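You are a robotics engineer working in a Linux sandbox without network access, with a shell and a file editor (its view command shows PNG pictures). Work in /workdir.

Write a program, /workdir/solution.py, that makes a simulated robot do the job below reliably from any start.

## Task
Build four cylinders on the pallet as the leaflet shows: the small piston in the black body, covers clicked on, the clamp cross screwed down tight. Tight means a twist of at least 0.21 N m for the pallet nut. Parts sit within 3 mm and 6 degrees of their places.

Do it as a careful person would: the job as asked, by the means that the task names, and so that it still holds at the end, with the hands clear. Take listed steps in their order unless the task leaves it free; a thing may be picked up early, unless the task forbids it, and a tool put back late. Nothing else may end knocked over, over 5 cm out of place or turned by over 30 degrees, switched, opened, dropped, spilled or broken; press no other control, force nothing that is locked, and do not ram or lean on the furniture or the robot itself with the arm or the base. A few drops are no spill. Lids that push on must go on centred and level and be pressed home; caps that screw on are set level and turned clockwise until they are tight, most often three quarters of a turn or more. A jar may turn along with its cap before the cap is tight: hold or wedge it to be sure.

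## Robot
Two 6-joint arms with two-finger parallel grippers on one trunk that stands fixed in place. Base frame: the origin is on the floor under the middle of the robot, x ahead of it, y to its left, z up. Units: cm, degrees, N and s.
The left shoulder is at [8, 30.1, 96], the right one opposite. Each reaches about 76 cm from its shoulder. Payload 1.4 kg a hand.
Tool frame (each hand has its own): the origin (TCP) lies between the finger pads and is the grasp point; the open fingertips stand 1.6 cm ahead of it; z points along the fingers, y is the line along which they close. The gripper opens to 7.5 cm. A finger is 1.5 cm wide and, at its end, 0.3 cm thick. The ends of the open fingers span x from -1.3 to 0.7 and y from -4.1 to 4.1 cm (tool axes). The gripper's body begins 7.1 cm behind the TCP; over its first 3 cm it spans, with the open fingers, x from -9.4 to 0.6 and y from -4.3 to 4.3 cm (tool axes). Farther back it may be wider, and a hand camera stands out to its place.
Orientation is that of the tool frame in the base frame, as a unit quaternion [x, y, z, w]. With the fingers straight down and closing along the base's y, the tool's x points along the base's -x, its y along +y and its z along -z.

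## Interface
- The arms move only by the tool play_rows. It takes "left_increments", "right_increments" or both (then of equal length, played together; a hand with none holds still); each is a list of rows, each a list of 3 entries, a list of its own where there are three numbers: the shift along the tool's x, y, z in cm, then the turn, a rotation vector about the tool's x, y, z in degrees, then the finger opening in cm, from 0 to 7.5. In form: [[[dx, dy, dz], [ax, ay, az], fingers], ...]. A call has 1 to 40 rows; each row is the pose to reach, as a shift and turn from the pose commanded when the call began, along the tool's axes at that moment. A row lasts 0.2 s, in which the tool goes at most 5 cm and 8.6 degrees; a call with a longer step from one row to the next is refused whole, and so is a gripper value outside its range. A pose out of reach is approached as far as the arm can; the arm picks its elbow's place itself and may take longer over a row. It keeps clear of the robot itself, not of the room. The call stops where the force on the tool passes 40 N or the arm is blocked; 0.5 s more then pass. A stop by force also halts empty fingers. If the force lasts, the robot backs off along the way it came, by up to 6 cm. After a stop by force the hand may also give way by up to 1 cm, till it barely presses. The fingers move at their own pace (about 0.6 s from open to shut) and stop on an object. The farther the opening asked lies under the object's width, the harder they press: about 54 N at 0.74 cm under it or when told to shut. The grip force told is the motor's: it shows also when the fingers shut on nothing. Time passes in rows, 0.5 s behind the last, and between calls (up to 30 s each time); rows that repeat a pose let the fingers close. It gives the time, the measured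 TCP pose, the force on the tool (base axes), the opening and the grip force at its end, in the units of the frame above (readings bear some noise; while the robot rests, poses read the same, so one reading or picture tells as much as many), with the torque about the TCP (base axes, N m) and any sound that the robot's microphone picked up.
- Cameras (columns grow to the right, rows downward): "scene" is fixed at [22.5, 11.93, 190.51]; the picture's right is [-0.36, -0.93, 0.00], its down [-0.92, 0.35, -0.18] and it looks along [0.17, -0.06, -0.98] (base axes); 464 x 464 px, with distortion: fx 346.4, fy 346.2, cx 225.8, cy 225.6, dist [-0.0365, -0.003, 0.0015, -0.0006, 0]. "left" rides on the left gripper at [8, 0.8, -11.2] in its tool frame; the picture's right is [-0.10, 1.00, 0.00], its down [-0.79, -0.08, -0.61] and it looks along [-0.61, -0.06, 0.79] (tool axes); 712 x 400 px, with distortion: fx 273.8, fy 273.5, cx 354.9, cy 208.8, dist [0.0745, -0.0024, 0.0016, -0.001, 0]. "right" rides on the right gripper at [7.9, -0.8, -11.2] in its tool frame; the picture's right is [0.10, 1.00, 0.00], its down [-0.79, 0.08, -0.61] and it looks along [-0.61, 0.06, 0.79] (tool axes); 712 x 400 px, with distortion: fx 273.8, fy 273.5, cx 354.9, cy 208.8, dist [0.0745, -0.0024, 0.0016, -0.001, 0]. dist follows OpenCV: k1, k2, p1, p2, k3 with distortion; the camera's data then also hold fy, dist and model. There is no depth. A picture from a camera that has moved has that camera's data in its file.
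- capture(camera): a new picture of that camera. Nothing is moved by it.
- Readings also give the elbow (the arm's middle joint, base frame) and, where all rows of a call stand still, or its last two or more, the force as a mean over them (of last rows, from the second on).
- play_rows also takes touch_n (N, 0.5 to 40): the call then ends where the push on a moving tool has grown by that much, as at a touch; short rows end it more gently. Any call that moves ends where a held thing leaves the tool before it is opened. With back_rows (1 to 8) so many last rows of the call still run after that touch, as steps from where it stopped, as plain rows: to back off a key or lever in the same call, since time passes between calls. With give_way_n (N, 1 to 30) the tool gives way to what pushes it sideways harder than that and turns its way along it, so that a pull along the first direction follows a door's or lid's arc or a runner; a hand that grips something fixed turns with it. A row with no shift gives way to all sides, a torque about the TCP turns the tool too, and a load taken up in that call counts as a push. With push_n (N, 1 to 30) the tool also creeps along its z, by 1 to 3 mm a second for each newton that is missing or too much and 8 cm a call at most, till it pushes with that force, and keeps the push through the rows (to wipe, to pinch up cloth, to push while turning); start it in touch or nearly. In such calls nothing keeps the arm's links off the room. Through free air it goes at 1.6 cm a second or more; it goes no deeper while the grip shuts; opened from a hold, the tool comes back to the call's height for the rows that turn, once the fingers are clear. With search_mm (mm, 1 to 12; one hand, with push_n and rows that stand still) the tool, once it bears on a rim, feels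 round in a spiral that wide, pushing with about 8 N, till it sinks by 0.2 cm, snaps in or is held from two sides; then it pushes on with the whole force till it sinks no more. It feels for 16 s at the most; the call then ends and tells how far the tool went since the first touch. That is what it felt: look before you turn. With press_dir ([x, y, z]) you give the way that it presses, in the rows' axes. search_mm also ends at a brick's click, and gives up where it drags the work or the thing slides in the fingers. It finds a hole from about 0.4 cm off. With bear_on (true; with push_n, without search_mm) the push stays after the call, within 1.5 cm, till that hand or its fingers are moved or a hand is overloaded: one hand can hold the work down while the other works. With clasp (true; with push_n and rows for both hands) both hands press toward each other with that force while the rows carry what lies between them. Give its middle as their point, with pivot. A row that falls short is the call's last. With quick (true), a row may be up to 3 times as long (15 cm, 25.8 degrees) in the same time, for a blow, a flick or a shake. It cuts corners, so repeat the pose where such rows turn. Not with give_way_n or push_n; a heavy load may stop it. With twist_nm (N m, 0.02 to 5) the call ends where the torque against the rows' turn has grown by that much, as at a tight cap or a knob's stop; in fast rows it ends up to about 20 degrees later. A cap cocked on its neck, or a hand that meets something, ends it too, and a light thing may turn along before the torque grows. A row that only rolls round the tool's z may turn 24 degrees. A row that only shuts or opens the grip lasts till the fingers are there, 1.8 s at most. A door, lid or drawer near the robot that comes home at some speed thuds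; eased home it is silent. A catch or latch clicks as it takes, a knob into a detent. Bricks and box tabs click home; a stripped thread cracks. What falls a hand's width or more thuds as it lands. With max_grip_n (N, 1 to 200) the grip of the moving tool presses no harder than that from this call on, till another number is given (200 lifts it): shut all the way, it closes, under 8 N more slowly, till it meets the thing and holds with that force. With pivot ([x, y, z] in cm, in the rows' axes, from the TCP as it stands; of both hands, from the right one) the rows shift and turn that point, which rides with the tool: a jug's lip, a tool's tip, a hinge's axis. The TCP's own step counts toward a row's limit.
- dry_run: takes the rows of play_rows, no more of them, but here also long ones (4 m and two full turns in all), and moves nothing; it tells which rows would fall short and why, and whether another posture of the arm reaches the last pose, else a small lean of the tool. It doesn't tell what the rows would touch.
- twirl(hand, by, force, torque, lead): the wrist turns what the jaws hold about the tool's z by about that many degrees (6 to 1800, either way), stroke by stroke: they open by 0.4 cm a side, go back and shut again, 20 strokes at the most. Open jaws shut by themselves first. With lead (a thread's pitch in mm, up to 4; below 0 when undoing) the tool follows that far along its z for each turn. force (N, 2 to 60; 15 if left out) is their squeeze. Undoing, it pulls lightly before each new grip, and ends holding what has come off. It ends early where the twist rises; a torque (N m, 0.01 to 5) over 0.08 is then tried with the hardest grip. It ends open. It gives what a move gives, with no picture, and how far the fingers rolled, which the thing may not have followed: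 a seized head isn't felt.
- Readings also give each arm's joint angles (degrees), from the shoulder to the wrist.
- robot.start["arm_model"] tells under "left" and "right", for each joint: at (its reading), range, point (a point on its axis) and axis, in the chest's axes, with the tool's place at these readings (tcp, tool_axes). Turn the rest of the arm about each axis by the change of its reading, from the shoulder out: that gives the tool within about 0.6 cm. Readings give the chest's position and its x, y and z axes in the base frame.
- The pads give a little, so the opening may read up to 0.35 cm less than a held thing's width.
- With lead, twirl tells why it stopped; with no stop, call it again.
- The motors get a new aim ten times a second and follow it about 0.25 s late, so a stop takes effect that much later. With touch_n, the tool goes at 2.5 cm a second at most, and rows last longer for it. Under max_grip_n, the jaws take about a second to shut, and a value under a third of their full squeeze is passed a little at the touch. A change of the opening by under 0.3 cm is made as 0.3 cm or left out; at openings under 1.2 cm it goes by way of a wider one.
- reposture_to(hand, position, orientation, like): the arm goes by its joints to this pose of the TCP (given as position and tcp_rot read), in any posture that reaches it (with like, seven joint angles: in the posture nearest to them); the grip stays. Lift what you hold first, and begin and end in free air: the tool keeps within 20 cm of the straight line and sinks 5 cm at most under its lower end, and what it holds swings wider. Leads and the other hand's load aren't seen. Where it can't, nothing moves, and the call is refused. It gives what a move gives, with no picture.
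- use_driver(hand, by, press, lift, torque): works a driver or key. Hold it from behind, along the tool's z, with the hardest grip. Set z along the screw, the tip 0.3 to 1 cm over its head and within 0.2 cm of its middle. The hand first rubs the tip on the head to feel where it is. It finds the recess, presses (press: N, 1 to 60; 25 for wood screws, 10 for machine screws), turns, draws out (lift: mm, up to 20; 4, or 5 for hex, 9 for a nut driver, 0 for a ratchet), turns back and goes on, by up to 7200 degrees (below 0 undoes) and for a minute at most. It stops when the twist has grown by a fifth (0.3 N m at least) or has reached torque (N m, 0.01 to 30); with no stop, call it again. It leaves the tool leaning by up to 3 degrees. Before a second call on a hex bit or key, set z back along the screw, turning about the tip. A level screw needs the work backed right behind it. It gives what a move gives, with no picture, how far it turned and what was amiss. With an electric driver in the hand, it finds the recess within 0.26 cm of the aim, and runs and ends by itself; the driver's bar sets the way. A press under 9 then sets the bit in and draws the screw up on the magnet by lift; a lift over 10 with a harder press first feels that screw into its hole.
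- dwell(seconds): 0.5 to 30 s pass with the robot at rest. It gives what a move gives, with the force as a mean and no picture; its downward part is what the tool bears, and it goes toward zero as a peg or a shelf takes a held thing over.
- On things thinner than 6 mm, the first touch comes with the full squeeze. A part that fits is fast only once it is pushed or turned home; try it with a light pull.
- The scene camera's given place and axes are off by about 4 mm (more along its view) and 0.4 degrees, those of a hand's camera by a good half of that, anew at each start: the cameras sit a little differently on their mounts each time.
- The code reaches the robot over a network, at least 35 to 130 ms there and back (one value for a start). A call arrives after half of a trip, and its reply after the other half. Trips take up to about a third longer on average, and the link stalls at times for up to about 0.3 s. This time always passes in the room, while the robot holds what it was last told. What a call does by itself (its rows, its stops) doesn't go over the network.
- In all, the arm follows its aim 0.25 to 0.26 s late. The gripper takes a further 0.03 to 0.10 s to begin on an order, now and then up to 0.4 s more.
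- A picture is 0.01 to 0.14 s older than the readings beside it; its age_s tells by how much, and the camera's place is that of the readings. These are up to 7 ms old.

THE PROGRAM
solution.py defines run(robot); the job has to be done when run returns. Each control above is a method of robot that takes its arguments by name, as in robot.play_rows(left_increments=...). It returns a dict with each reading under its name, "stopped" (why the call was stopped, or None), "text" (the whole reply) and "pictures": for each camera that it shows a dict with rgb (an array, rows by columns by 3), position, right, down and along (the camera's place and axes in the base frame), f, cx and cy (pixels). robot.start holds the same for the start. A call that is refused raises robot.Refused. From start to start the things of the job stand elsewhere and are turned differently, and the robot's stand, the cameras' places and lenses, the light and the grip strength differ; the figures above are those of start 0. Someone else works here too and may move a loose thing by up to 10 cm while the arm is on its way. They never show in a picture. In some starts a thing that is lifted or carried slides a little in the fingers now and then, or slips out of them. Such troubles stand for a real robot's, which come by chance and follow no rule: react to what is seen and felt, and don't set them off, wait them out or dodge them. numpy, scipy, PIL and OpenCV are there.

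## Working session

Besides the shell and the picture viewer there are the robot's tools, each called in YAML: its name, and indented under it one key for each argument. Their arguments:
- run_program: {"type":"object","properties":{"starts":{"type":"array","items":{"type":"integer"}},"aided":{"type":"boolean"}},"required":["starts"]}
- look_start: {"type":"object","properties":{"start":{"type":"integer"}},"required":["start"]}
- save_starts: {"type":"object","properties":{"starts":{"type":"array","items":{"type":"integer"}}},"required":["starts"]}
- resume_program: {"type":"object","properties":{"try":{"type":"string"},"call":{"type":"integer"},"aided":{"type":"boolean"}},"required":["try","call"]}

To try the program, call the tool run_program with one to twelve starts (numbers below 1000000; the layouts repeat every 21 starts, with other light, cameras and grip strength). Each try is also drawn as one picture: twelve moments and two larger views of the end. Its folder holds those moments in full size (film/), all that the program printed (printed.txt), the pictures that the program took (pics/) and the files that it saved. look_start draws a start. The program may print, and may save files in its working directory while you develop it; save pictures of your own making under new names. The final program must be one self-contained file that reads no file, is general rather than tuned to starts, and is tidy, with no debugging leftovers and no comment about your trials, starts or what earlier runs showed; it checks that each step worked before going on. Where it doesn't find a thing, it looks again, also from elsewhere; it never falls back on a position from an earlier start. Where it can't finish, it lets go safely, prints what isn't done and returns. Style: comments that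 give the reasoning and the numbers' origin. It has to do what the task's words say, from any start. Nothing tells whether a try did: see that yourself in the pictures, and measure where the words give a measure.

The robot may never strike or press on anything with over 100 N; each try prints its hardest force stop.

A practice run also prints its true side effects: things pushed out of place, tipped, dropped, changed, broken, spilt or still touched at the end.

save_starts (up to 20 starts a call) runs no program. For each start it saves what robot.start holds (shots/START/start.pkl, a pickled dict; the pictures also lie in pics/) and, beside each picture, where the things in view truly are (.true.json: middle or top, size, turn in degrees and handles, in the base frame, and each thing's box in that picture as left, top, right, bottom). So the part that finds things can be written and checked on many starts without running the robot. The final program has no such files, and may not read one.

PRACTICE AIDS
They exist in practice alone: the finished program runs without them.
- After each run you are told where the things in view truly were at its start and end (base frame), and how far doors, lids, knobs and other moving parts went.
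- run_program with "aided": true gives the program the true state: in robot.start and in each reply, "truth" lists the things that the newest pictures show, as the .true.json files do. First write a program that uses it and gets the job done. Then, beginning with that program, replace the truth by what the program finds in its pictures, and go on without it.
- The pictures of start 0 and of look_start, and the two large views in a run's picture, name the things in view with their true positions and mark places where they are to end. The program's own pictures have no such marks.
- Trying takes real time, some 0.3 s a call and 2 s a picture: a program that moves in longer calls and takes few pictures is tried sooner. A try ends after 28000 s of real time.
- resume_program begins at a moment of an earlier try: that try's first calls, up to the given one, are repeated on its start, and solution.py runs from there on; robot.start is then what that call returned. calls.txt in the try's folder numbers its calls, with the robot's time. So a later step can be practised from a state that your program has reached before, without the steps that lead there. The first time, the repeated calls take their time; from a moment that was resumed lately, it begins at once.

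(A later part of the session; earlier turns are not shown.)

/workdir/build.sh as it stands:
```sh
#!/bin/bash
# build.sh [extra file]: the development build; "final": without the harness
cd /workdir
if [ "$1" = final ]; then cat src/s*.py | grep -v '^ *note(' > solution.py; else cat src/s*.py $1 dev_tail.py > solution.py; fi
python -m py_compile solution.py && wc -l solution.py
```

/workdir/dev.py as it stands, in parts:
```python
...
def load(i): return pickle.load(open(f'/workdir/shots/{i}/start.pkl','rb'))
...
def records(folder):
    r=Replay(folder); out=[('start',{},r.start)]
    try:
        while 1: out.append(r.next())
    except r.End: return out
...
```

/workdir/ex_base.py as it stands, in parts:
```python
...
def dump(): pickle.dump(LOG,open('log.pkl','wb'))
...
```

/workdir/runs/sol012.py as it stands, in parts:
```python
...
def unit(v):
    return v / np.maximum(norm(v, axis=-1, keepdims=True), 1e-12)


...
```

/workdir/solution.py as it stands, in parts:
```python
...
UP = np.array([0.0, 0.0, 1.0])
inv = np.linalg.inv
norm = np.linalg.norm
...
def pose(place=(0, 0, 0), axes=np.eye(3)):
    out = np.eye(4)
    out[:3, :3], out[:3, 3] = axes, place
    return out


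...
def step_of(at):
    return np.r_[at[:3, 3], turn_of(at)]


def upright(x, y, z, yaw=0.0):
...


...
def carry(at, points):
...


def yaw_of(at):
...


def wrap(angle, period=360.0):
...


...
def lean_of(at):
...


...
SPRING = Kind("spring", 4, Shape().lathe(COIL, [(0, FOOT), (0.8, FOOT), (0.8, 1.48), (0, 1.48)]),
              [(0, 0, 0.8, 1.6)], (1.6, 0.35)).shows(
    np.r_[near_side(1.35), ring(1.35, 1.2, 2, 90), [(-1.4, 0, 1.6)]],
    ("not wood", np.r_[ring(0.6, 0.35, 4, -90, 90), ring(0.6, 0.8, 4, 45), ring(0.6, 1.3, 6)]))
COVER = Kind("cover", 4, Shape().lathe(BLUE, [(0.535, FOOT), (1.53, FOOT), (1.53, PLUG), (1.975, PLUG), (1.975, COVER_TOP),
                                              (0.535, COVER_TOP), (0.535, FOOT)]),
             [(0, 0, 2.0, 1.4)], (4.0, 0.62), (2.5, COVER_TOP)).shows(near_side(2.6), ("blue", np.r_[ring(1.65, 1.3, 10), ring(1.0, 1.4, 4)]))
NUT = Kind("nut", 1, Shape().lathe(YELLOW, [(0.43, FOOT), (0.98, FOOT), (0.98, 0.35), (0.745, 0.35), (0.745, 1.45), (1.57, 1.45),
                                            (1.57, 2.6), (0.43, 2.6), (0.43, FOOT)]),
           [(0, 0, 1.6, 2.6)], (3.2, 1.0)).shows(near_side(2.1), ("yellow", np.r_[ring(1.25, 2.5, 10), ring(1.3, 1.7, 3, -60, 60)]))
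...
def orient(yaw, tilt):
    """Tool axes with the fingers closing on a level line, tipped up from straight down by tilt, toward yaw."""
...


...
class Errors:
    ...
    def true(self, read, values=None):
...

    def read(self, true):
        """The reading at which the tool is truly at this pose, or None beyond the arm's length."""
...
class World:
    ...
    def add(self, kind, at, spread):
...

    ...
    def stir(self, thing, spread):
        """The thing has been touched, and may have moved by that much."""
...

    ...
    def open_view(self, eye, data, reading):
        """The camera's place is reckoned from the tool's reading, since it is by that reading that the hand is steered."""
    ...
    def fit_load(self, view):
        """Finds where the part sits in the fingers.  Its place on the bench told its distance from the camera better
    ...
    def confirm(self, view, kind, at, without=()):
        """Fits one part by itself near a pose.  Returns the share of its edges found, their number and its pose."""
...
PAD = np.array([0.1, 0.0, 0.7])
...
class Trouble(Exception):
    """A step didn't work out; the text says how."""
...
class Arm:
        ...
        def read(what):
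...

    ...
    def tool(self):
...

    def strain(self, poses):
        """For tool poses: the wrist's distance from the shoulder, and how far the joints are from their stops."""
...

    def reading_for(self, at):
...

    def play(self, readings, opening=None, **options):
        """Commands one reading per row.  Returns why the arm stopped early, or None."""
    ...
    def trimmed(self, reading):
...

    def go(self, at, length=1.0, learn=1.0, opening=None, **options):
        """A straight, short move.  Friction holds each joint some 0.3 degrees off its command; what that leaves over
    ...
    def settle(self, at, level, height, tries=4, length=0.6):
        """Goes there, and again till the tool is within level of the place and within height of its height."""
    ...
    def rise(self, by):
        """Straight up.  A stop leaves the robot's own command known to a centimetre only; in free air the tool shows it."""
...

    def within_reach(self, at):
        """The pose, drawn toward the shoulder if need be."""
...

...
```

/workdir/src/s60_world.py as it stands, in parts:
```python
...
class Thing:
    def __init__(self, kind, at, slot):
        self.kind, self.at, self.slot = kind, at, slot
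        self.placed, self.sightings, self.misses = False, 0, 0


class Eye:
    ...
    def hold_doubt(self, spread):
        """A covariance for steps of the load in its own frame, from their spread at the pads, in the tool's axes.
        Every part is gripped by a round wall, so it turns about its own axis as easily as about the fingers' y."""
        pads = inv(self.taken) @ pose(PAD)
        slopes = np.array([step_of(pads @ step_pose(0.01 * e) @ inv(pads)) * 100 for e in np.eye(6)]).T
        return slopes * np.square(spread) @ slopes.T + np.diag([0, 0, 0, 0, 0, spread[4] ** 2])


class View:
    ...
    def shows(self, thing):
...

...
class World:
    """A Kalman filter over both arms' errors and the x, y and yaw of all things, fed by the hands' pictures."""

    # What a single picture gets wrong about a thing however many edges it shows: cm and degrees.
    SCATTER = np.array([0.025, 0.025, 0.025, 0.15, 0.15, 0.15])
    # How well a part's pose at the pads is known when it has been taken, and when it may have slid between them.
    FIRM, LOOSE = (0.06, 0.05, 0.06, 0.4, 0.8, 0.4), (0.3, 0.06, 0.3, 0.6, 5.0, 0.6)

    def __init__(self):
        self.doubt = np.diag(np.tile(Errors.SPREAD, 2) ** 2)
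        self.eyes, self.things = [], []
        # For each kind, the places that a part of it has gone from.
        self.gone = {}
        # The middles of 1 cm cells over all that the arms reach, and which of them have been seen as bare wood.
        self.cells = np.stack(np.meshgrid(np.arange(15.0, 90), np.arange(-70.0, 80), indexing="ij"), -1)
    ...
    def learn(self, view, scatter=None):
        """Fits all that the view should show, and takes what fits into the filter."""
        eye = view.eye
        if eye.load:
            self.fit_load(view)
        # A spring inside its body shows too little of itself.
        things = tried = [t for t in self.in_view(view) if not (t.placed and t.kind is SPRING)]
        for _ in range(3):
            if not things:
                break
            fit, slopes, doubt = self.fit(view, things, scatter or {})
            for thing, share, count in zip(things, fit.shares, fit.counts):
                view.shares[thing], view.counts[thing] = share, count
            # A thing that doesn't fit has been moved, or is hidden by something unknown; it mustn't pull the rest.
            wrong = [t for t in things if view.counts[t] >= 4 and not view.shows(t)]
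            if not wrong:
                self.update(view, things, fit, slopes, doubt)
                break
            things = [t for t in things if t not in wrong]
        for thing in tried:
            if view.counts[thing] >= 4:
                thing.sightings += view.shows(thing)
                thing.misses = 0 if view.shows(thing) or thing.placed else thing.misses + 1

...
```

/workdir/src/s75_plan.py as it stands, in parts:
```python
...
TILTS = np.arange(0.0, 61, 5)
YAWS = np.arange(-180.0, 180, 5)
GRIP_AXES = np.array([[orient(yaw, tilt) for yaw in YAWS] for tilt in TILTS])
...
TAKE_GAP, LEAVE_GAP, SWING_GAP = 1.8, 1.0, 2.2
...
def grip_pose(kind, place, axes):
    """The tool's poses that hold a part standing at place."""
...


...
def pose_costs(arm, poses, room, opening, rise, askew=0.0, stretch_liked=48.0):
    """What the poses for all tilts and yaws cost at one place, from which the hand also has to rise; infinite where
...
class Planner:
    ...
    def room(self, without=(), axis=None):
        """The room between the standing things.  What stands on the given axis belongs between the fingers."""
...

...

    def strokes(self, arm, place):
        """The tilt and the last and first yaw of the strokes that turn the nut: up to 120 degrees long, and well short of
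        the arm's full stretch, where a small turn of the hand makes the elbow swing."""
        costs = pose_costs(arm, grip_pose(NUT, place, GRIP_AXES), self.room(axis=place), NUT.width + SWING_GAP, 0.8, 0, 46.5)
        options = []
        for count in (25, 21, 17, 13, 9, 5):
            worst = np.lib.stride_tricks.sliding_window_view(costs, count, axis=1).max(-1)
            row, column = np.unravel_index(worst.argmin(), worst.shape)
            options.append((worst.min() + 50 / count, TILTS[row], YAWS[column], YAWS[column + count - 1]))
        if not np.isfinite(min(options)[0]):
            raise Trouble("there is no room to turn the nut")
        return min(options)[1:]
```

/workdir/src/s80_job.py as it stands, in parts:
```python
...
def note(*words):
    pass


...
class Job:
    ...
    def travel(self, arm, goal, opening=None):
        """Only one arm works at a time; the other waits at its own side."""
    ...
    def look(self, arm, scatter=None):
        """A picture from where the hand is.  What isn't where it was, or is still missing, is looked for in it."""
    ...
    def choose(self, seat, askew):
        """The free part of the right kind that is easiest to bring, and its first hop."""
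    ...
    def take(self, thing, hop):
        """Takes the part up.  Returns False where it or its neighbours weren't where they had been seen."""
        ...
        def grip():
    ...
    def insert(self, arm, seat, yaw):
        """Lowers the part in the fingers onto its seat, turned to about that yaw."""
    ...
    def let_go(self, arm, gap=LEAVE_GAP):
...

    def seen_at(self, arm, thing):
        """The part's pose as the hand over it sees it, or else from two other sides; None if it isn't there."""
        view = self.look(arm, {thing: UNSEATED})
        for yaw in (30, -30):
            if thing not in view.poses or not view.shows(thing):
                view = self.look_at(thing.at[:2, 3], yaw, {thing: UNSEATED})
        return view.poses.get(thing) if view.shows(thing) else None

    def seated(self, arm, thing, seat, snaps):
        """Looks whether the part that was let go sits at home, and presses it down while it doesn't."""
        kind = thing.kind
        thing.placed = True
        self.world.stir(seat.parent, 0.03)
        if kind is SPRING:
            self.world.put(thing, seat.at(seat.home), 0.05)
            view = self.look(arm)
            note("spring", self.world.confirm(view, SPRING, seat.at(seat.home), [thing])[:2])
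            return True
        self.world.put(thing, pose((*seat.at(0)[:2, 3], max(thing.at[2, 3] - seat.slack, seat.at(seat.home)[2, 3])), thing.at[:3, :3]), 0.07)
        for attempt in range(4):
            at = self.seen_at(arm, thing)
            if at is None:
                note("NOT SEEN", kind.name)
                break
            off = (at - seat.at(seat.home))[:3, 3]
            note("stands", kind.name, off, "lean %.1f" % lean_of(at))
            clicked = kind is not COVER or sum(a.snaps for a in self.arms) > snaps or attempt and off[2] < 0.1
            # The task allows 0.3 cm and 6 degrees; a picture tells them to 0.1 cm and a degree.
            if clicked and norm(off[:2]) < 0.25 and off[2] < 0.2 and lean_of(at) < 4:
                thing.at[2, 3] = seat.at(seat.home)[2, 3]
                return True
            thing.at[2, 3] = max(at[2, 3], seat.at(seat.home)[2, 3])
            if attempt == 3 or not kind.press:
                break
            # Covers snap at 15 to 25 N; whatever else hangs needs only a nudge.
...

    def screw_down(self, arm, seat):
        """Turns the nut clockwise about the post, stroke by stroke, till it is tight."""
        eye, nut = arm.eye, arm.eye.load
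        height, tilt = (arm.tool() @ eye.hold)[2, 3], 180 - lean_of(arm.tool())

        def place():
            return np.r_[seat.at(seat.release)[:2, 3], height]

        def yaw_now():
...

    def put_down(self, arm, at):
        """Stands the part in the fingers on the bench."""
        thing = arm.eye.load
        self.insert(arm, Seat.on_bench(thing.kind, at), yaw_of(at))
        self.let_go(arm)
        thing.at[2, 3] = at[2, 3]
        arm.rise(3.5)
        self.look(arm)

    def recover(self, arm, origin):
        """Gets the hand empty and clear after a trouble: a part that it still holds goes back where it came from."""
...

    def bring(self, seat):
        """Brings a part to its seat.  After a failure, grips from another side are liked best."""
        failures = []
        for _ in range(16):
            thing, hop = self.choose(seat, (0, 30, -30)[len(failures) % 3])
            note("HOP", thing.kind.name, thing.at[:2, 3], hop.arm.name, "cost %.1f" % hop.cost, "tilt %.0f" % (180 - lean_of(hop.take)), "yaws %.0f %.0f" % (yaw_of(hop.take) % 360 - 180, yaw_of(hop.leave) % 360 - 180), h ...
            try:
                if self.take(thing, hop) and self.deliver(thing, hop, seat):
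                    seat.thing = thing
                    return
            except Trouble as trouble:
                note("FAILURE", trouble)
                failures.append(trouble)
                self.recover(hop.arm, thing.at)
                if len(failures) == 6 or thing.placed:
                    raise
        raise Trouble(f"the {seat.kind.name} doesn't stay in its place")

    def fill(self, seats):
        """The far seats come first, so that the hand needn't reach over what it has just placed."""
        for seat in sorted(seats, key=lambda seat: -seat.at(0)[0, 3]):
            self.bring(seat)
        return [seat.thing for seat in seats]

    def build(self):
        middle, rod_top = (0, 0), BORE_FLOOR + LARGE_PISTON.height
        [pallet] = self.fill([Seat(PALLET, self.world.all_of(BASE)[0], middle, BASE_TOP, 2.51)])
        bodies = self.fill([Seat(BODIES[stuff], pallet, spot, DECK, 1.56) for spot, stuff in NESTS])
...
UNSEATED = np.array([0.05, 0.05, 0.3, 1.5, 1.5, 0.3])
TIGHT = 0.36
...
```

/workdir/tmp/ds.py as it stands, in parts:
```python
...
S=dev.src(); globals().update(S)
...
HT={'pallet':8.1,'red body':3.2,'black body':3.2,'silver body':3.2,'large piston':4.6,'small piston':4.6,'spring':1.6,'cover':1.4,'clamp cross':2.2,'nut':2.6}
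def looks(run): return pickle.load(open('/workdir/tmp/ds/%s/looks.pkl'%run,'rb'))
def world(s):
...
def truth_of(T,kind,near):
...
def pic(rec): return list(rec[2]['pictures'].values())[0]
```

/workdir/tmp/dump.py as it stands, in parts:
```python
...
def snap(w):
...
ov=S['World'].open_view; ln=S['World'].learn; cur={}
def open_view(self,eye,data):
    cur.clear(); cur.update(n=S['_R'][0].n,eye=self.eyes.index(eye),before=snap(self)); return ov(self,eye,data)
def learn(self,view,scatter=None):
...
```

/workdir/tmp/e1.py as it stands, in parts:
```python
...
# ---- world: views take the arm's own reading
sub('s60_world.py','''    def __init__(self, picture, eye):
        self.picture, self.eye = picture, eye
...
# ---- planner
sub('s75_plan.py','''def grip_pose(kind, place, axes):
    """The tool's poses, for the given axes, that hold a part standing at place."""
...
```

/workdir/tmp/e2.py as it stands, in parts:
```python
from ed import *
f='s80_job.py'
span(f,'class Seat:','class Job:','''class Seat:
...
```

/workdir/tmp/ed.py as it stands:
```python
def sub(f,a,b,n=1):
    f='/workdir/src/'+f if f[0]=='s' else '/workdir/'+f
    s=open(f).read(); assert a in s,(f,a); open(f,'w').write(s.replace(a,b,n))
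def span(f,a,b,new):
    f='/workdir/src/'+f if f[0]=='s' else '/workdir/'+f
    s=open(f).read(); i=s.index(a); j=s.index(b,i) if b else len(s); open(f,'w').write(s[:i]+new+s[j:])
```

```bash
cd /workdir; cat > tmp/e3.py <<'E'
from ed import *
f='s80_job.py'
span(f,'    def screw_down(','    def put_down(','''    def start_thread(self, arm):
        """Turns the nut up to 60 degrees in the grip that brought it, so that it can be let go."""
        arcs = [arm.tool() @ arm.eye.hold @ upright(0, 0, -0.15, -by) @ inv(arm.eye.hold) for by in np.arange(7.5, 61, 7.5)]
        stretch, spare = arm.strain(np.array(arcs))
        count = max(1, np.cumprod((stretch < 50.5) & (spare > 3)).sum())
        arm.play([arm.trimmed(arm.reading_for(arm.within_reach(at))) for at in arcs[:count]], twist_nm=0.15)

    def screw_down(self, nut, seat):
        """Turns the nut clockwise about the post, stroke by stroke, till it is tight."""
        arm, tilt, end, start = self.planner.strokes(seat.at(seat.home)[:3, 3])

        def yaw_now():
            return wrap(yaw_of(arm.tool()) + 180)

        def at(yaw, up=0.0):
            return grip_pose(NUT, np.r_[seat.at(0)[:2, 3], nut.at[2, 3] + up], orient(yaw, tilt))

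        def arc(yaws, up=0.0):
            return [arm.trimmed(arm.reading_for(at(yaw, up))) for yaw in yaws]

        def steps(to, step):
            return np.linspace(yaw_now(), to, int(abs(to - yaw_now()) / step) + 2)[1:]

        note("strokes", arm.name, tilt, start, end)
        self.travel(arm, arm.within_reach(at(start, 3.0)), NUT.width + SWING_GAP)
        self.look(arm, {nut: UNSEATED})
        arm.go(at(start, 0.4), 0.8)
        idle, twists, turned = [], [], 0.0
        # The thread is 0.75 cm long at a pitch of 0.125 cm: six turns.
        while turned < 9 * 360:
            view = self.look(arm, {nut: UNSEATED})
            nut.at[2, 3] = view.poses.get(nut, nut.at)[2, 3]
            note("STROKE", "turned %.0f" % turned, "height %.2f" % (nut.at - seat.parent.at)[2, 3], idle[-1:])
            arm.settle(at(start), 0.12, 0.2, 3)
            arm.grip(0)
            if not -0.5 < arm.width - NUT.width < 0.2:
                raise Trouble("the fingers missed the nut")
            # The twist grows by 0.017 N m a degree once the nut bears, so the last bit is felt in small steps.
            if twists or arm.play(arc(steps(end, 7.5), -0.15), twist_nm=0.15):
                for _ in range(40):
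                    if yaw_now() < end + 3 or np.mean(([0, 0] + twists)[-2:]) > TIGHT:
                        break
                    arm.play(arc([yaw_now() - 4 - 6 * max(twists[-1:] + [0])]))
                    twists.append(arm.torque[2] - np.median(idle or [0.05]))
                    note("twist", yaw_now(), twists[-1])
            else:
                idle.append(arm.torque[2])
            stroke, tight = start - yaw_now(), np.mean(([0, 0] + twists)[-2:]) > TIGHT
            if twists:
                arm.play([arm.reading])
                twists = twists if twists[-1] > 0.1 else []
            arm.grip(NUT.width + SWING_GAP)
            turned += stroke
            nut.at[2, 3] = max(nut.at[2, 3] - 0.125 * stroke / 360, seat.at(seat.home)[2, 3])
            if tight:
                arm.rise(3.5)
                return arm
            arm.play(arc(np.r_[steps(start - 6, 8.0), start - 2, start, start]))
        raise Trouble("the nut doesn't get tight")

    def deliver(self, thing, hop, seat):
        """Carries the part in the fingers to its seat and lets it go there."""
        arm = hop.arm
        try:
            self.insert(arm, seat, yaw_of(hop.goal))
            if thing.kind is NUT:
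                self.start_thread(arm)
        except Dropped:
            # If it was already on its way into the seat, it has most likely fallen in.
            off = (arm.tool() @ arm.eye.hold - seat.at(seat.entry))[:3, 3]
            if norm(off[:2]) > 0.3 or off[2] > 0:
                raise
        self.let_go(arm)
        thing.placed = True
        self.world.stir(seat.parent, 0.03)
        if thing.kind not in (COVER, NUT):
            thing.at[2, 3] = seat.at(seat.home)[2, 3]
        arm.rise(3.5)

''')
span(f,'    def bring(','    def fill(','''    def bring(self, seat):
        """Brings a part to its seat.  After a failure, grips from another side are liked best."""
        thing, failures, snaps = None, 0, self.snaps()
        for _ in range(16):
            if not (thing and thing.placed):
                thing, hop = self.choose(seat, (0, 30, -30)[failures % 3])
                arm = hop.arm
                note("HOP", thing.kind.name, thing.at[:2, 3], arm.name, "cost %.1f" % hop.cost, "tilt %.0f" % (180 - lean_of(hop.take)), "yaws %.0f %.0f" % (yaw_of(hop.take) % 360 - 180, yaw_of(hop.leave) % 360 - 180), hop.goal[:3, 3], hop.last)
            try:
                if not thing.placed and self.take(thing, hop):
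                    if hop.last:
                        self.deliver(thing, hop, seat)
                    else:
                        self.put_down(arm, hop.goal)
                if thing.placed and self.seated(self.screw_down(thing, seat) if seat.kind is NUT else arm, thing, seat, snaps):
                    seat.thing = thing
                    return
            except Trouble as trouble:
                note("FAILURE", trouble)
                failures += 1
                for busy in set(self.arms) - self.parked:
                    self.recover(busy, thing.at)
                if failures == 6:
                    raise
        raise Trouble(f"the {seat.kind.name} doesn't stay in its place")

''')
span(f,'''        kind = thing.kind
        thing.placed = True''','''        for attempt in range(4):''','''        kind = thing.kind
        if kind is SPRING:
            view = self.look(arm)
            note("spring", self.world.confirm(view, SPRING, seat.at(seat.home), [thing])[:2])
            return True
''')
sub(f,'sum(a.snaps for a in self.arms) > snaps','self.snaps() > snaps',2)
sub(f,'    def seen_at(','''    def snaps(self):
        return sum(arm.snaps for arm in self.arms)

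    def seen_at(''')
span('s75_plan.py','    def strokes(',None,'''    def strokes(self, place):
        """The arm, the tilt and the last and first yaw of the strokes that turn the nut: up to 120 degrees long, and well
        short of the arm's full stretch, where a small turn of the hand makes the elbow swing."""
        options = []
        for arm in self.arms:
            costs = pose_costs(arm, grip_pose(NUT, place, GRIP_AXES), self.room(axis=place), NUT.width + SWING_GAP, 3.0, 0, 46.5)
            for count in (25, 21, 17, 13, 9, 5):
                worst = np.lib.stride_tricks.sliding_window_view(costs, count, axis=1).max(-1)
                row, column = np.unravel_index(worst.argmin(), worst.shape)
                options.append((worst.min() + 50 / count, arm, TILTS[row], YAWS[column], YAWS[column + count - 1]))
        cost, *best = min(options, key=lambda option: option[0])
        if not np.isfinite(cost):
            raise Trouble("there is no room to turn the nut")
        return best


''')
E
cd tmp; python e3.py; cd ..; ./build.sh; cat > tmp/lint.py <<'E'
import ast,builtins,sys
t=ast.parse(open('/workdir/solution.py').read())
top=set(dir(builtins))
for n in ast.walk(t):
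    if isinstance(n,(ast.FunctionDef,ast.ClassDef)): top.add(n.name)
    elif isinstance(n,ast.Name) and isinstance(n.ctx,ast.Store): top.add(n.id)
    elif isinstance(n,ast.arg): top.add(n.arg)
    elif isinstance(n,(ast.Import,ast.ImportFrom)): top|={(a.asname or a.name).split('.')[0] for a in n.names}
    elif isinstance(n,ast.ExceptHandler) and n.name: top.add(n.name)
print('undefined',{n.id for n in ast.walk(t) if isinstance(n,ast.Name) and n.id not in top})
used={n.id for n in ast.walk(t) if isinstance(n,ast.Name) and isinstance(n.ctx,ast.Load)}|{n.attr for n in ast.walk(t) if isinstance(n,ast.Attribute) and isinstance(n.ctx,ast.Load)}
print('unused',{n.name for n in ast.walk(t) if isinstance(n,(ast.FunctionDef,ast.ClassDef)) and n.name not in used and n.name[0]!='_'}|{n.id for n in ast.walk(t) if isinstance(n,ast.Name) and n.id not in used and n.id!='_'}|{n.attr for n in ast.walk(t) if isinstance(n,ast.Attribute) and n.attr not in used})
E
python tmp/lint.py
cat > tmp/t3.py <<'E'
# offline: new fit_load on recorded looks, press postures and strokes
from ds import *
import time
S['note']=print
for run,ns in (('012_start8',range(200,233)),):
    R=dev.records('/workdir/runs/'+run)
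    for l in looks(run):
        if l['n'] in ns:
            w=world(l['before']); eye=w.eyes[l['eye']]; nm=('left','right')[l['eye']]
            if not eye.load: continue
            r=R[l['n']-1][2]; rd=pose(r[nm+'_position'],Rotation.from_quat(r[nm+'_tcp_rot']).as_matrix())
            v=w.open_view(eye,pic(R[l['n']]),rd); t=time.time(); w.fit_load(v)
            T=truth_of(R[l['n']][2]['truth'],eye.load.kind.name,(eye.errors.true(rd)@eye.hold)[:3,3]+UP*2.3)
            print(l['n'],'%.2fs'%(time.time()-t),'err',T and carry(l['tool']@eye.hold,UP*HT[eye.load.kind.name]/2)-T['centre'])
E
cd tmp; python t3.py | cut -c1-170
```

```text
2030 solution.py
undefined {'RESUME'}
unused {'load_fit', 'sightings', 'resumed'}
    hold share 0.83/68 surprise 17.2 loose [-0.08 -0.    0.31  0.25  0.27 -0.  ] used [-0.08  0.   -1.04  0.24  0.26 -0.  ]
200 0.13s err [ 0.13  0.14 -0.12]
    hold share 0.77/66 surprise 3.4 loose [-0.2  -0.17 -0.14 -1.56  1.92 -0.03] used [-0.07 -0.05  0.01 -0.31  0.5  -0.  ]
203 0.14s err [-0.06  0.25  0.38]
    hold share 0.81/68 surprise 5.7 loose [-0.1  -0.08 -0.21 -0.65  0.94  0.01] used [-0.    0.01 -0.08 -0.11  0.23  0.  ]
207 0.14s err [-0.14  0.28  0.35]
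    hold share 0.84/67 surprise 3.9 loose [-0.18 -0.14 -0.1  -1.2   1.64 -0.01] used [-0.08 -0.06 -0.01 -0.43  0.66 -0.  ]
210 0.14s err [-0.14  0.22  0.35]
    hold share 0.86/68 surprise 11.0 loose [-0.22 -0.19  0.09 -1.8   2.18 -0.01] used [-0.23 -0.19 -0.36 -1.81  2.17 -0.01]
216 0.14s err [0.   0.2  0.05]
    hold share 0.77/66 surprise 4.7 loose [-0.18 -0.15 -0.12 -1.59  1.93 -0.03] used [-0.08 -0.06 -0.02 -0.49  0.68 -0.  ]
219 0.14s err [-0.1   0.23  0.33]
    hold share 0.83/68 surprise 3.4 loose [-0.07 -0.04 -0.18  0.17  0.03 -0.01] used [ 0.02  0.03 -0.06  0.18 -0.06 -0.  ]
225 0.14s err [-0.14  0.26  0.38]
    hold share 0.81/66 surprise 4.8 loose [-0.14 -0.12 -0.24 -0.96  1.21 -0.02] used [-0.    0.01 -0.06 -0.04  0.15 -0.  ]
228 0.14s err [-0.13  0.28  0.29]
    hold share 0.81/68 surprise 5.1 loose [-0.07 -0.05 -0.2  -0.4   0.63 -0.02] used [ 0.01  0.02 -0.09 -0.01  0.11 -0.  ]
232 0.14s err [-0.22  0.33  0.32]
```

```bash
cd /workdir/tmp; cat > t4.py <<'E'
from ds import *
for s in (0,1,2,3,4,6,7,8):
    run='012_start%d'%s; R=dev.records('/workdir/runs/'+run); first=None; prev=None
    for l in looks(run):
        e=l['after']['eyes'][l['eye']]
        if e['load'] is None: first=None; continue
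        kind=l['after']['things'][e['load']]['kind']
        T=truth_of(R[l['n']][2]['truth'],kind,(l['tool']@e['hold'])[:3,3]+UP*HT[kind]/2)
        if not T or kind=='pallet' and 0: continue
        c=carry(inv(l['tool']),np.array(T['centre']))
        if first is None: first=c; prev=c; t0=T['tilt']; n0=l['n']; c0=carry(l['before']['eyes'][l['eye']]['hold'],UP*HT[kind]/2); prev=c0; k=0
        d=l['tool'][:3,:3]@(c-prev); x=unit(l['tool'][:3,0]*[1,1,0]); B=np.array([-x,np.cross(UP,-x),UP])
        if norm(d)>0.22: print(s,l['n'],kind,'look',k,'tilt %.0f'%(180-lean_of(l['tool'])),'ahead,side,up',B@d,'part tilt',T['tilt'])
        prev=c; k+=1
E
python t4.py
```

```text
0 40 pallet look 0 tilt 20 ahead,side,up [-0.21  0.59 -0.07] part tilt 1
0 42 pallet look 1 tilt 18 ahead,side,up [-0.08 -0.74 -0.53] part tilt 1
0 62 red body look 0 tilt 20 ahead,side,up [-0.71  0.58 -0.02] part tilt 1
0 64 red body look 1 tilt 19 ahead,side,up [ 0.46 -0.29  0.03] part tilt 1
0 88 black body look 0 tilt 19 ahead,side,up [-0.62  0.24 -0.  ] part tilt 1
0 90 black body look 1 tilt 19 ahead,side,up [ 0.17 -0.18 -0.02] part tilt 1
0 115 silver body look 0 tilt 20 ahead,side,up [-0.63  0.6  -0.03] part tilt 1
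0 117 silver body look 1 tilt 19 ahead,side,up [ 0.32 -0.66  0.04] part tilt 1
0 134 red body look 0 tilt 29 ahead,side,up [-0.65  0.14 -0.02] part tilt 1
0 136 red body look 1 tilt 29 ahead,side,up [0.4  0.02 0.07] part tilt 1
0 158 small piston look 0 tilt 39 ahead,side,up [0.27 0.06 0.02] part tilt 1
0 160 small piston look 1 tilt 40 ahead,side,up [-0.29  0.26  0.02] part tilt 0
0 185 large piston look 1 tilt 26 ahead,side,up [-0.33  0.03 -0.03] part tilt 1
0 216 large piston look 1 tilt 30 ahead,side,up [-0.45 -0.13 -0.11] part tilt 0
0 235 large piston look 0 tilt 29 ahead,side,up [0.45 0.29 0.04] part tilt 1
0 237 large piston look 1 tilt 30 ahead,side,up [-0.54 -0.04  0.05] part tilt 0
0 256 spring look 0 tilt 30 ahead,side,up [ 0.09  0.25 -0.04] part tilt 0
0 258 spring look 1 tilt 30 ahead,side,up [-0.62 -0.19  0.04] part tilt 0
0 284 spring look 0 tilt 40 ahead,side,up [0.23 0.33 0.01] part tilt 0
0 286 spring look 1 tilt 41 ahead,side,up [-0.27  0.03 -0.02] part tilt 0
0 306 spring look 0 tilt 39 ahead,side,up [ 0.1   0.2  -0.01] part tilt 1
0 308 spring look 1 tilt 41 ahead,side,up [-0.43 -0.23  0.01] part tilt 1
0 327 spring look 0 tilt 30 ahead,side,up [ 0.34 -0.03  0.01] part tilt 0
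0 329 spring look 1 tilt 30 ahead,side,up [-0.43  0.23  0.04] part tilt 0
0 410 cover look 0 tilt 20 ahead,side,up [-0.57  0.02  0.02] part tilt 0
0 441 cover look 0 tilt 40 ahead,side,up [0.33 0.18 0.06] part tilt 1
0 443 cover look 1 tilt 40 ahead,side,up [-0.23  0.09  0.03] part tilt 0
0 464 clamp cross look 0 tilt 40 ahead,side,up [ 0.34  0.16 -0.01] part tilt 1
0 466 clamp cross look 1 tilt 40 ahead,side,up [-0.41  0.16  0.07] part tilt 1
0 496 nut look 1 tilt 24 ahead,side,up [-0.49 -0.    0.02] part tilt 0
1 34 pallet look 0 tilt 24 ahead,side,up [-0.67  0.65 -0.07] part tilt 1
1 36 pallet look 1 tilt 23 ahead,side,up [ 0.14 -1.45  0.  ] part tilt 2
1 67 pallet look 0 tilt 30 ahead,side,up [-0.58  0.58 -0.07] part tilt 0
1 69 pallet look 1 tilt 27 ahead,side,up [ 0.25 -0.89 -0.02] part tilt 2
1 88 red body look 0 tilt 45 ahead,side,up [-1.04 -0.13 -0.04] part tilt 1
1 90 red body look 1 tilt 45 ahead,side,up [ 0.78 -0.32 -0.13] part tilt 0
1 179 red body look 23 tilt 45 ahead,side,up [0.11 0.05 0.23] part tilt 0
2 38 pallet look 0 tilt 45 ahead,side,up [-0.76  0.41 -0.11] part tilt 0
2 40 pallet look 1 tilt 42 ahead,side,up [ 0.9  -0.06  0.12] part tilt 4
2 59 red body look 0 tilt 44 ahead,side,up [-0.17  0.17 -0.1 ] part tilt 1
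2 61 red body look 1 tilt 44 ahead,side,up [-0.29  0.22  0.05] part tilt 1
2 121 black body look 0 tilt 39 ahead,side,up [0.29 0.27 0.13] part tilt 1
2 123 black body look 1 tilt 40 ahead,side,up [ 0.27 -0.44 -0.03] part tilt 0
2 143 silver body look 1 tilt 24 ahead,side,up [ 0.07  0.34 -0.05] part tilt 1
2 188 red body look 0 tilt 35 ahead,side,up [-0.26  0.17 -0.03] part tilt 1
2 190 red body look 1 tilt 36 ahead,side,up [ 0.42  0.23 -0.01] part tilt 1
2 210 large piston look 0 tilt 34 ahead,side,up [ 0.66  0.49 -0.04] part tilt 1
2 212 large piston look 1 tilt 35 ahead,side,up [-0.26 -0.28  0.08] part tilt 0
2 232 small piston look 0 tilt 29 ahead,side,up [ 0.57  0.56 -0.04] part tilt 1
2 234 small piston look 1 tilt 30 ahead,side,up [-0.16 -0.25  0.07] part tilt 0
2 270 large piston look 0 tilt 24 ahead,side,up [ 0.6   0.16 -0.03] part tilt 1
2 294 large piston look 0 tilt 34 ahead,side,up [-0.21  0.43 -0.01] part tilt 1
2 318 spring look 0 tilt 35 ahead,side,up [ 0.64  0.28 -0.05] part tilt 0
2 346 spring look 0 tilt 30 ahead,side,up [ 0.55  0.4  -0.04] part tilt 0
2 367 spring look 0 tilt 24 ahead,side,up [ 0.63  0.63 -0.05] part tilt 1
2 369 spring look 1 tilt 25 ahead,side,up [-0.2  -0.46  0.01] part tilt 1
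2 402 spring look 0 tilt 45 ahead,side,up [ 0.53  0.87 -0.15] part tilt 1
2 404 spring look 1 tilt 45 ahead,side,up [ 0.01 -0.68  0.09] part tilt 0
2 425 cover look 0 tilt 34 ahead,side,up [ 0.29 -0.02 -0.05] part tilt 1
2 427 cover look 1 tilt 35 ahead,side,up [0.12 0.33 0.01] part tilt 0
2 547 cover look 0 tilt 29 ahead,side,up [-0.18  0.48 -0.1 ] part tilt 1
2 604 clamp cross look 0 tilt 24 ahead,side,up [0.73 0.22 0.  ] part tilt 1
2 606 clamp cross look 1 tilt 24 ahead,side,up [-0.31  0.19  0.  ] part tilt 1
3 37 pallet look 0 tilt 18 ahead,side,up [-0.36  0.03 -0.04] part tilt 1
3 39 pallet look 1 tilt 18 ahead,side,up [-0.07 -0.63 -0.04] part tilt 2
3 94 black body look 0 tilt 19 ahead,side,up [-0.73 -0.65 -0.11] part tilt 1
3 114 red body look 0 tilt 15 ahead,side,up [-0.73 -0.29 -0.01] part tilt 1
3 116 red body look 1 tilt 14 ahead,side,up [ 0.02  0.23 -0.09] part tilt 1
3 137 red body look 0 tilt 28 ahead,side,up [-0.41 -0.46 -0.07] part tilt 1
3 139 red body look 1 tilt 31 ahead,side,up [-0.38  0.46 -0.02] part tilt 1
3 157 silver body look 0 tilt 19 ahead,side,up [-0.52 -0.17 -0.13] part tilt 1
3 159 silver body look 1 tilt 19 ahead,side,up [-0.03 -0.29  0.05] part tilt 1
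3 181 small piston look 0 tilt 19 ahead,side,up [-0.39  0.69  0.04] part tilt 0
3 183 small piston look 1 tilt 20 ahead,side,up [-0.27 -0.34 -0.05] part tilt 0
3 211 large piston look 0 tilt 19 ahead,side,up [-0.56 -0.35 -0.07] part tilt 1
3 247 large piston look 0 tilt 20 ahead,side,up [-0.96  0.53  0.04] part tilt 1
3 249 large piston look 1 tilt 20 ahead,side,up [ 0.31 -0.04 -0.07] part tilt 0
3 271 large piston look 0 tilt 19 ahead,side,up [-1.21 -0.12  0.06] part tilt 1
3 273 large piston look 1 tilt 19 ahead,side,up [0.72 0.59 0.  ] part tilt 0
3 293 spring look 0 tilt 19 ahead,side,up [-1.32  0.09 -0.05] part tilt 0
3 295 spring look 1 tilt 20 ahead,side,up [ 0.54  0.31 -0.  ] part tilt 0
3 331 spring look 0 tilt 19 ahead,side,up [-0.66 -0.87 -0.05] part tilt 1
3 333 spring look 1 tilt 21 ahead,side,up [0.07 0.39 0.04] part tilt 1
3 352 spring look 0 tilt 40 ahead,side,up [-0.51 -0.72 -0.15] part tilt 0
3 375 spring look 0 tilt 14 ahead,side,up [-0.81  0.01 -0.06] part tilt 1
3 377 spring look 1 tilt 15 ahead,side,up [ 0.25 -0.45  0.  ] part tilt 0
3 402 cover look 0 tilt 25 ahead,side,up [-0.28  0.15 -0.05] part tilt 0
3 404 cover look 1 tilt 26 ahead,side,up [-0.3  -0.7  -0.05] part tilt 1
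3 427 cover look 0 tilt 25 ahead,side,up [-1.35 -0.1   0.02] part tilt 0
3 454 cover look 0 tilt 24 ahead,side,up [-0.95  0.04  0.01] part tilt 1
3 456 cover look 1 tilt 25 ahead,side,up [0.35 0.37 0.03] part tilt 0
3 492 cover look 0 tilt 20 ahead,side,up [-0.32 -0.73 -0.04] part tilt 1
3 494 cover look 1 tilt 21 ahead,side,up [-0.16  0.27 -0.01] part tilt 1
3 520 clamp cross look 0 tilt 19 ahead,side,up [-1.06  0.25  0.09] part tilt 0
3 522 clamp cross look 1 tilt 20 ahead,side,up [ 0.44  0.13 -0.03] part tilt 0
4 35 pallet look 0 tilt 25 ahead,side,up [-0.24 -0.15  0.  ] part tilt 0
4 37 pallet look 1 tilt 23 ahead,side,up [ 0.31 -0.05 -0.05] part tilt 2
4 55 pallet look 0 tilt 25 ahead,side,up [-0.14 -0.19 -0.08] part tilt 0
4 57 pallet look 1 tilt 24 ahead,side,up [0.25 0.27 0.11] part tilt 2
4 84 red body look 0 tilt 39 ahead,side,up [-0.18 -0.29  0.05] part tilt 0
4 86 red body look 1 tilt 40 ahead,side,up [0.19 0.44 0.01] part tilt 0
4 106 black body look 1 tilt 24 ahead,side,up [ 0.19  0.17 -0.01] part tilt 1
4 142 red body look 0 tilt 34 ahead,side,up [-0.14 -0.16 -0.13] part tilt 1
4 144 red body look 1 tilt 34 ahead,side,up [ 0.23 -0.01  0.08] part tilt 1
4 165 small piston look 0 tilt 29 ahead,side,up [ 0.31 -0.01 -0.  ] part tilt 1
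4 185 large piston look 0 tilt 25 ahead,side,up [0.4  0.06 0.02] part tilt 1
4 187 large piston look 1 tilt 25 ahead,side,up [-0.15 -0.18  0.05] part tilt 0
4 205 large piston look 0 tilt 19 ahead,side,up [ 0.3  -0.03  0.01] part tilt 1
4 229 large piston look 0 tilt 49 ahead,side,up [ 0.32 -0.2  -0.15] part tilt 1
4 231 large piston look 1 tilt 50 ahead,side,up [-0.29 -0.08 -0.02] part tilt 0
4 260 spring look 0 tilt 24 ahead,side,up [ 0.38  0.05 -0.05] part tilt 1
4 280 spring look 0 tilt 30 ahead,side,up [ 0.15 -0.21  0.05] part tilt 0
4 302 spring look 0 tilt 35 ahead,side,up [ 0.36 -0.17 -0.05] part tilt 1
4 304 spring look 1 tilt 36 ahead,side,up [-0.31 -0.1  -0.01] part tilt 1
4 324 spring look 0 tilt 39 ahead,side,up [0.29 0.12 0.01] part tilt 1
4 344 cover look 0 tilt 24 ahead,side,up [ 0.24 -0.11 -0.06] part tilt 1
4 368 cover look 0 tilt 29 ahead,side,up [ 0.33  0.03 -0.04] part tilt 1
4 392 cover look 0 tilt 25 ahead,side,up [-0.03 -0.25 -0.06] part tilt 1
4 394 cover look 1 tilt 25 ahead,side,up [0.21 0.06 0.09] part tilt 0
4 481 clamp cross look 0 tilt 44 ahead,side,up [ 0.3  -0.25 -0.09] part tilt 1
4 493 clamp cross look 4 tilt 45 ahead,side,up [-0.07  0.12 -0.18] part tilt 0
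6 37 pallet look 0 tilt 39 ahead,side,up [-0.46  0.61 -0.16] part tilt 0
6 39 pallet look 1 tilt 37 ahead,side,up [ 0.45 -0.37  0.13] part tilt 3
6 61 pallet look 1 tilt 18 ahead,side,up [0.79 0.12 0.04] part tilt 2
6 96 red body look 0 tilt 19 ahead,side,up [0.28 0.01 0.02] part tilt 1
6 98 red body look 1 tilt 18 ahead,side,up [0.32 0.43 0.02] part tilt 2
6 123 black body look 0 tilt 49 ahead,side,up [ 0.26  0.86 -0.02] part tilt 1
7 41 pallet look 0 tilt 25 ahead,side,up [-0.06  0.18 -0.15] part tilt 0
7 72 black body look 0 tilt 19 ahead,side,up [-0.35  0.11  0.05] part tilt 1
7 93 red body look 0 tilt 19 ahead,side,up [-0.06  0.25 -0.07] part tilt 1
7 95 red body look 1 tilt 19 ahead,side,up [ 0.04  0.02 -0.33] part tilt 0
7 112 red body look 0 tilt 29 ahead,side,up [-0.18  0.24 -0.06] part tilt 0
7 133 silver body look 0 tilt 19 ahead,side,up [ 0.38  0.26 -0.1 ] part tilt 1
7 135 silver body look 1 tilt 18 ahead,side,up [-0.26 -0.08  0.03] part tilt 2
7 152 large piston look 0 tilt 19 ahead,side,up [-0.4   0.16 -0.04] part tilt 1
7 181 small piston look 0 tilt 29 ahead,side,up [-0.09  0.4  -0.  ] part tilt 1
7 183 small piston look 1 tilt 30 ahead,side,up [ 0.1  -0.15 -0.77] part tilt 2
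7 208 large piston look 0 tilt 19 ahead,side,up [-0.04  0.24 -0.  ] part tilt 1
7 236 large piston look 0 tilt 24 ahead,side,up [-0.19  0.23 -0.09] part tilt 1
7 257 spring look 0 tilt 24 ahead,side,up [-0.5  -0.05 -0.1 ] part tilt 1
7 259 spring look 1 tilt 25 ahead,side,up [0.21 0.27 0.06] part tilt 0
7 279 spring look 0 tilt 19 ahead,side,up [-0.23  0.23  0.03] part tilt 1
7 317 spring look 0 tilt 19 ahead,side,up [-0.14  0.33  0.01] part tilt 1
7 319 spring look 1 tilt 21 ahead,side,up [ 0.27 -0.07  0.  ] part tilt 1
7 337 spring look 0 tilt 29 ahead,side,up [-0.23  0.26  0.07] part tilt 1
7 339 spring look 1 tilt 30 ahead,side,up [ 0.36 -0.08 -0.01] part tilt 0
7 393 cover look 1 tilt 20 ahead,side,up [-0.21  0.1   0.02] part tilt 0
7 416 cover look 0 tilt 30 ahead,side,up [ 0.41  0.14 -0.05] part tilt 1
7 418 cover look 1 tilt 30 ahead,side,up [-0.17  0.14  0.07] part tilt 0
8 39 pallet look 1 tilt 18 ahead,side,up [-0.19 -0.15  0.06] part tilt 2
8 67 black body look 0 tilt 19 ahead,side,up [ 0.32 -0.04  0.02] part tilt 1
8 69 black body look 1 tilt 20 ahead,side,up [-0.33 -0.11  0.02] part tilt 1
8 99 red body look 1 tilt 19 ahead,side,up [ 0.04 -0.25  0.  ] part tilt 1
8 122 red body look 0 tilt 29 ahead,side,up [ 0.39 -0.34  0.05] part tilt 1
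8 124 red body look 1 tilt 29 ahead,side,up [-0.41  0.18 -0.04] part tilt 1
8 145 silver body look 0 tilt 19 ahead,side,up [ 0.75 -0.22  0.09] part tilt 1
8 160 silver body look 0 tilt 19 ahead,side,up [ 0.47 -0.07  0.  ] part tilt 1
8 198 small piston look 0 tilt 24 ahead,side,up [-0.17 -0.2   0.07] part tilt 1
8 200 small piston look 1 tilt 25 ahead,side,up [ 0.18 -0.02 -0.99] part tilt 1
```

```bash
cd /workdir; cat > tmp/e4.py <<'E'
from ed import *
f='s60_world.py'
span(f,'        """A covariance for steps of the load','        slopes = np.array([step_of(pads','''        """A covariance for steps of the load in its own frame, from their spread at the pads: level along the pads, across
        them, and up.  Every part is gripped by a round wall, so it turns about its own axis as easily as between the pads."""
        tool = inv(self.taken)
        across = unit(tool[:3, 1] * [1, 1, 0])
        pads = pose(carry(tool, PAD), np.c_[np.cross(across, UP), across, UP])
''')
sub(f,'(0.3, 0.06, 0.3, 0.6, 5.0, 0.6)','(0.15, 0.06, 0.4, 0.6, 4.0, 0.6)')
sub(f,'self.placed, self.sightings, self.misses = False, 0, 0','self.placed, self.misses = False, 0')
sub(f,'''                thing.sightings += view.shows(thing)
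''','')
sub('tmp/dump.py','def open_view(self,eye,data):','def open_view(self,eye,data,rd):')
sub('tmp/dump.py','before=snap(self)); return ov(self,eye,data)','before=snap(self),read=rd); return ov(self,eye,data,rd)')
E
cd tmp; python e4.py; python t3.py | cut -c1-170 | head -8; cd ..; ./build.sh; cp solution.py runs/sol014.py
```

```text
    hold share 0.82/68 surprise 16.8 loose [-0.03  0.04  0.37  0.5   0.04 -0.01] used [-0.03  0.05 -0.98  0.49  0.03 -0.01]
200 0.14s err [ 0.09  0.17 -0.06]
    hold share 0.77/66 surprise 7.4 loose [-0.23 -0.19 -0.19 -2.12  2.5  -0.01] used [-0.08 -0.06 -0.03 -0.52  0.72 -0.  ]
203 0.14s err [-0.06  0.25  0.34]
    hold share 0.82/68 surprise 5.3 loose [-0.09 -0.07 -0.21 -0.7   0.99  0.  ] used [ 0.    0.02 -0.08 -0.06  0.17 -0.  ]
207 0.13s err [-0.15  0.29  0.36]
    hold share 0.84/66 surprise 4.4 loose [-0.17 -0.13 -0.09 -1.39  1.81 -0.  ] used [-0.08 -0.06 -0.01 -0.5   0.71  0.  ]
210 0.13s err [-0.14  0.22  0.34]
2031 solution.py
```

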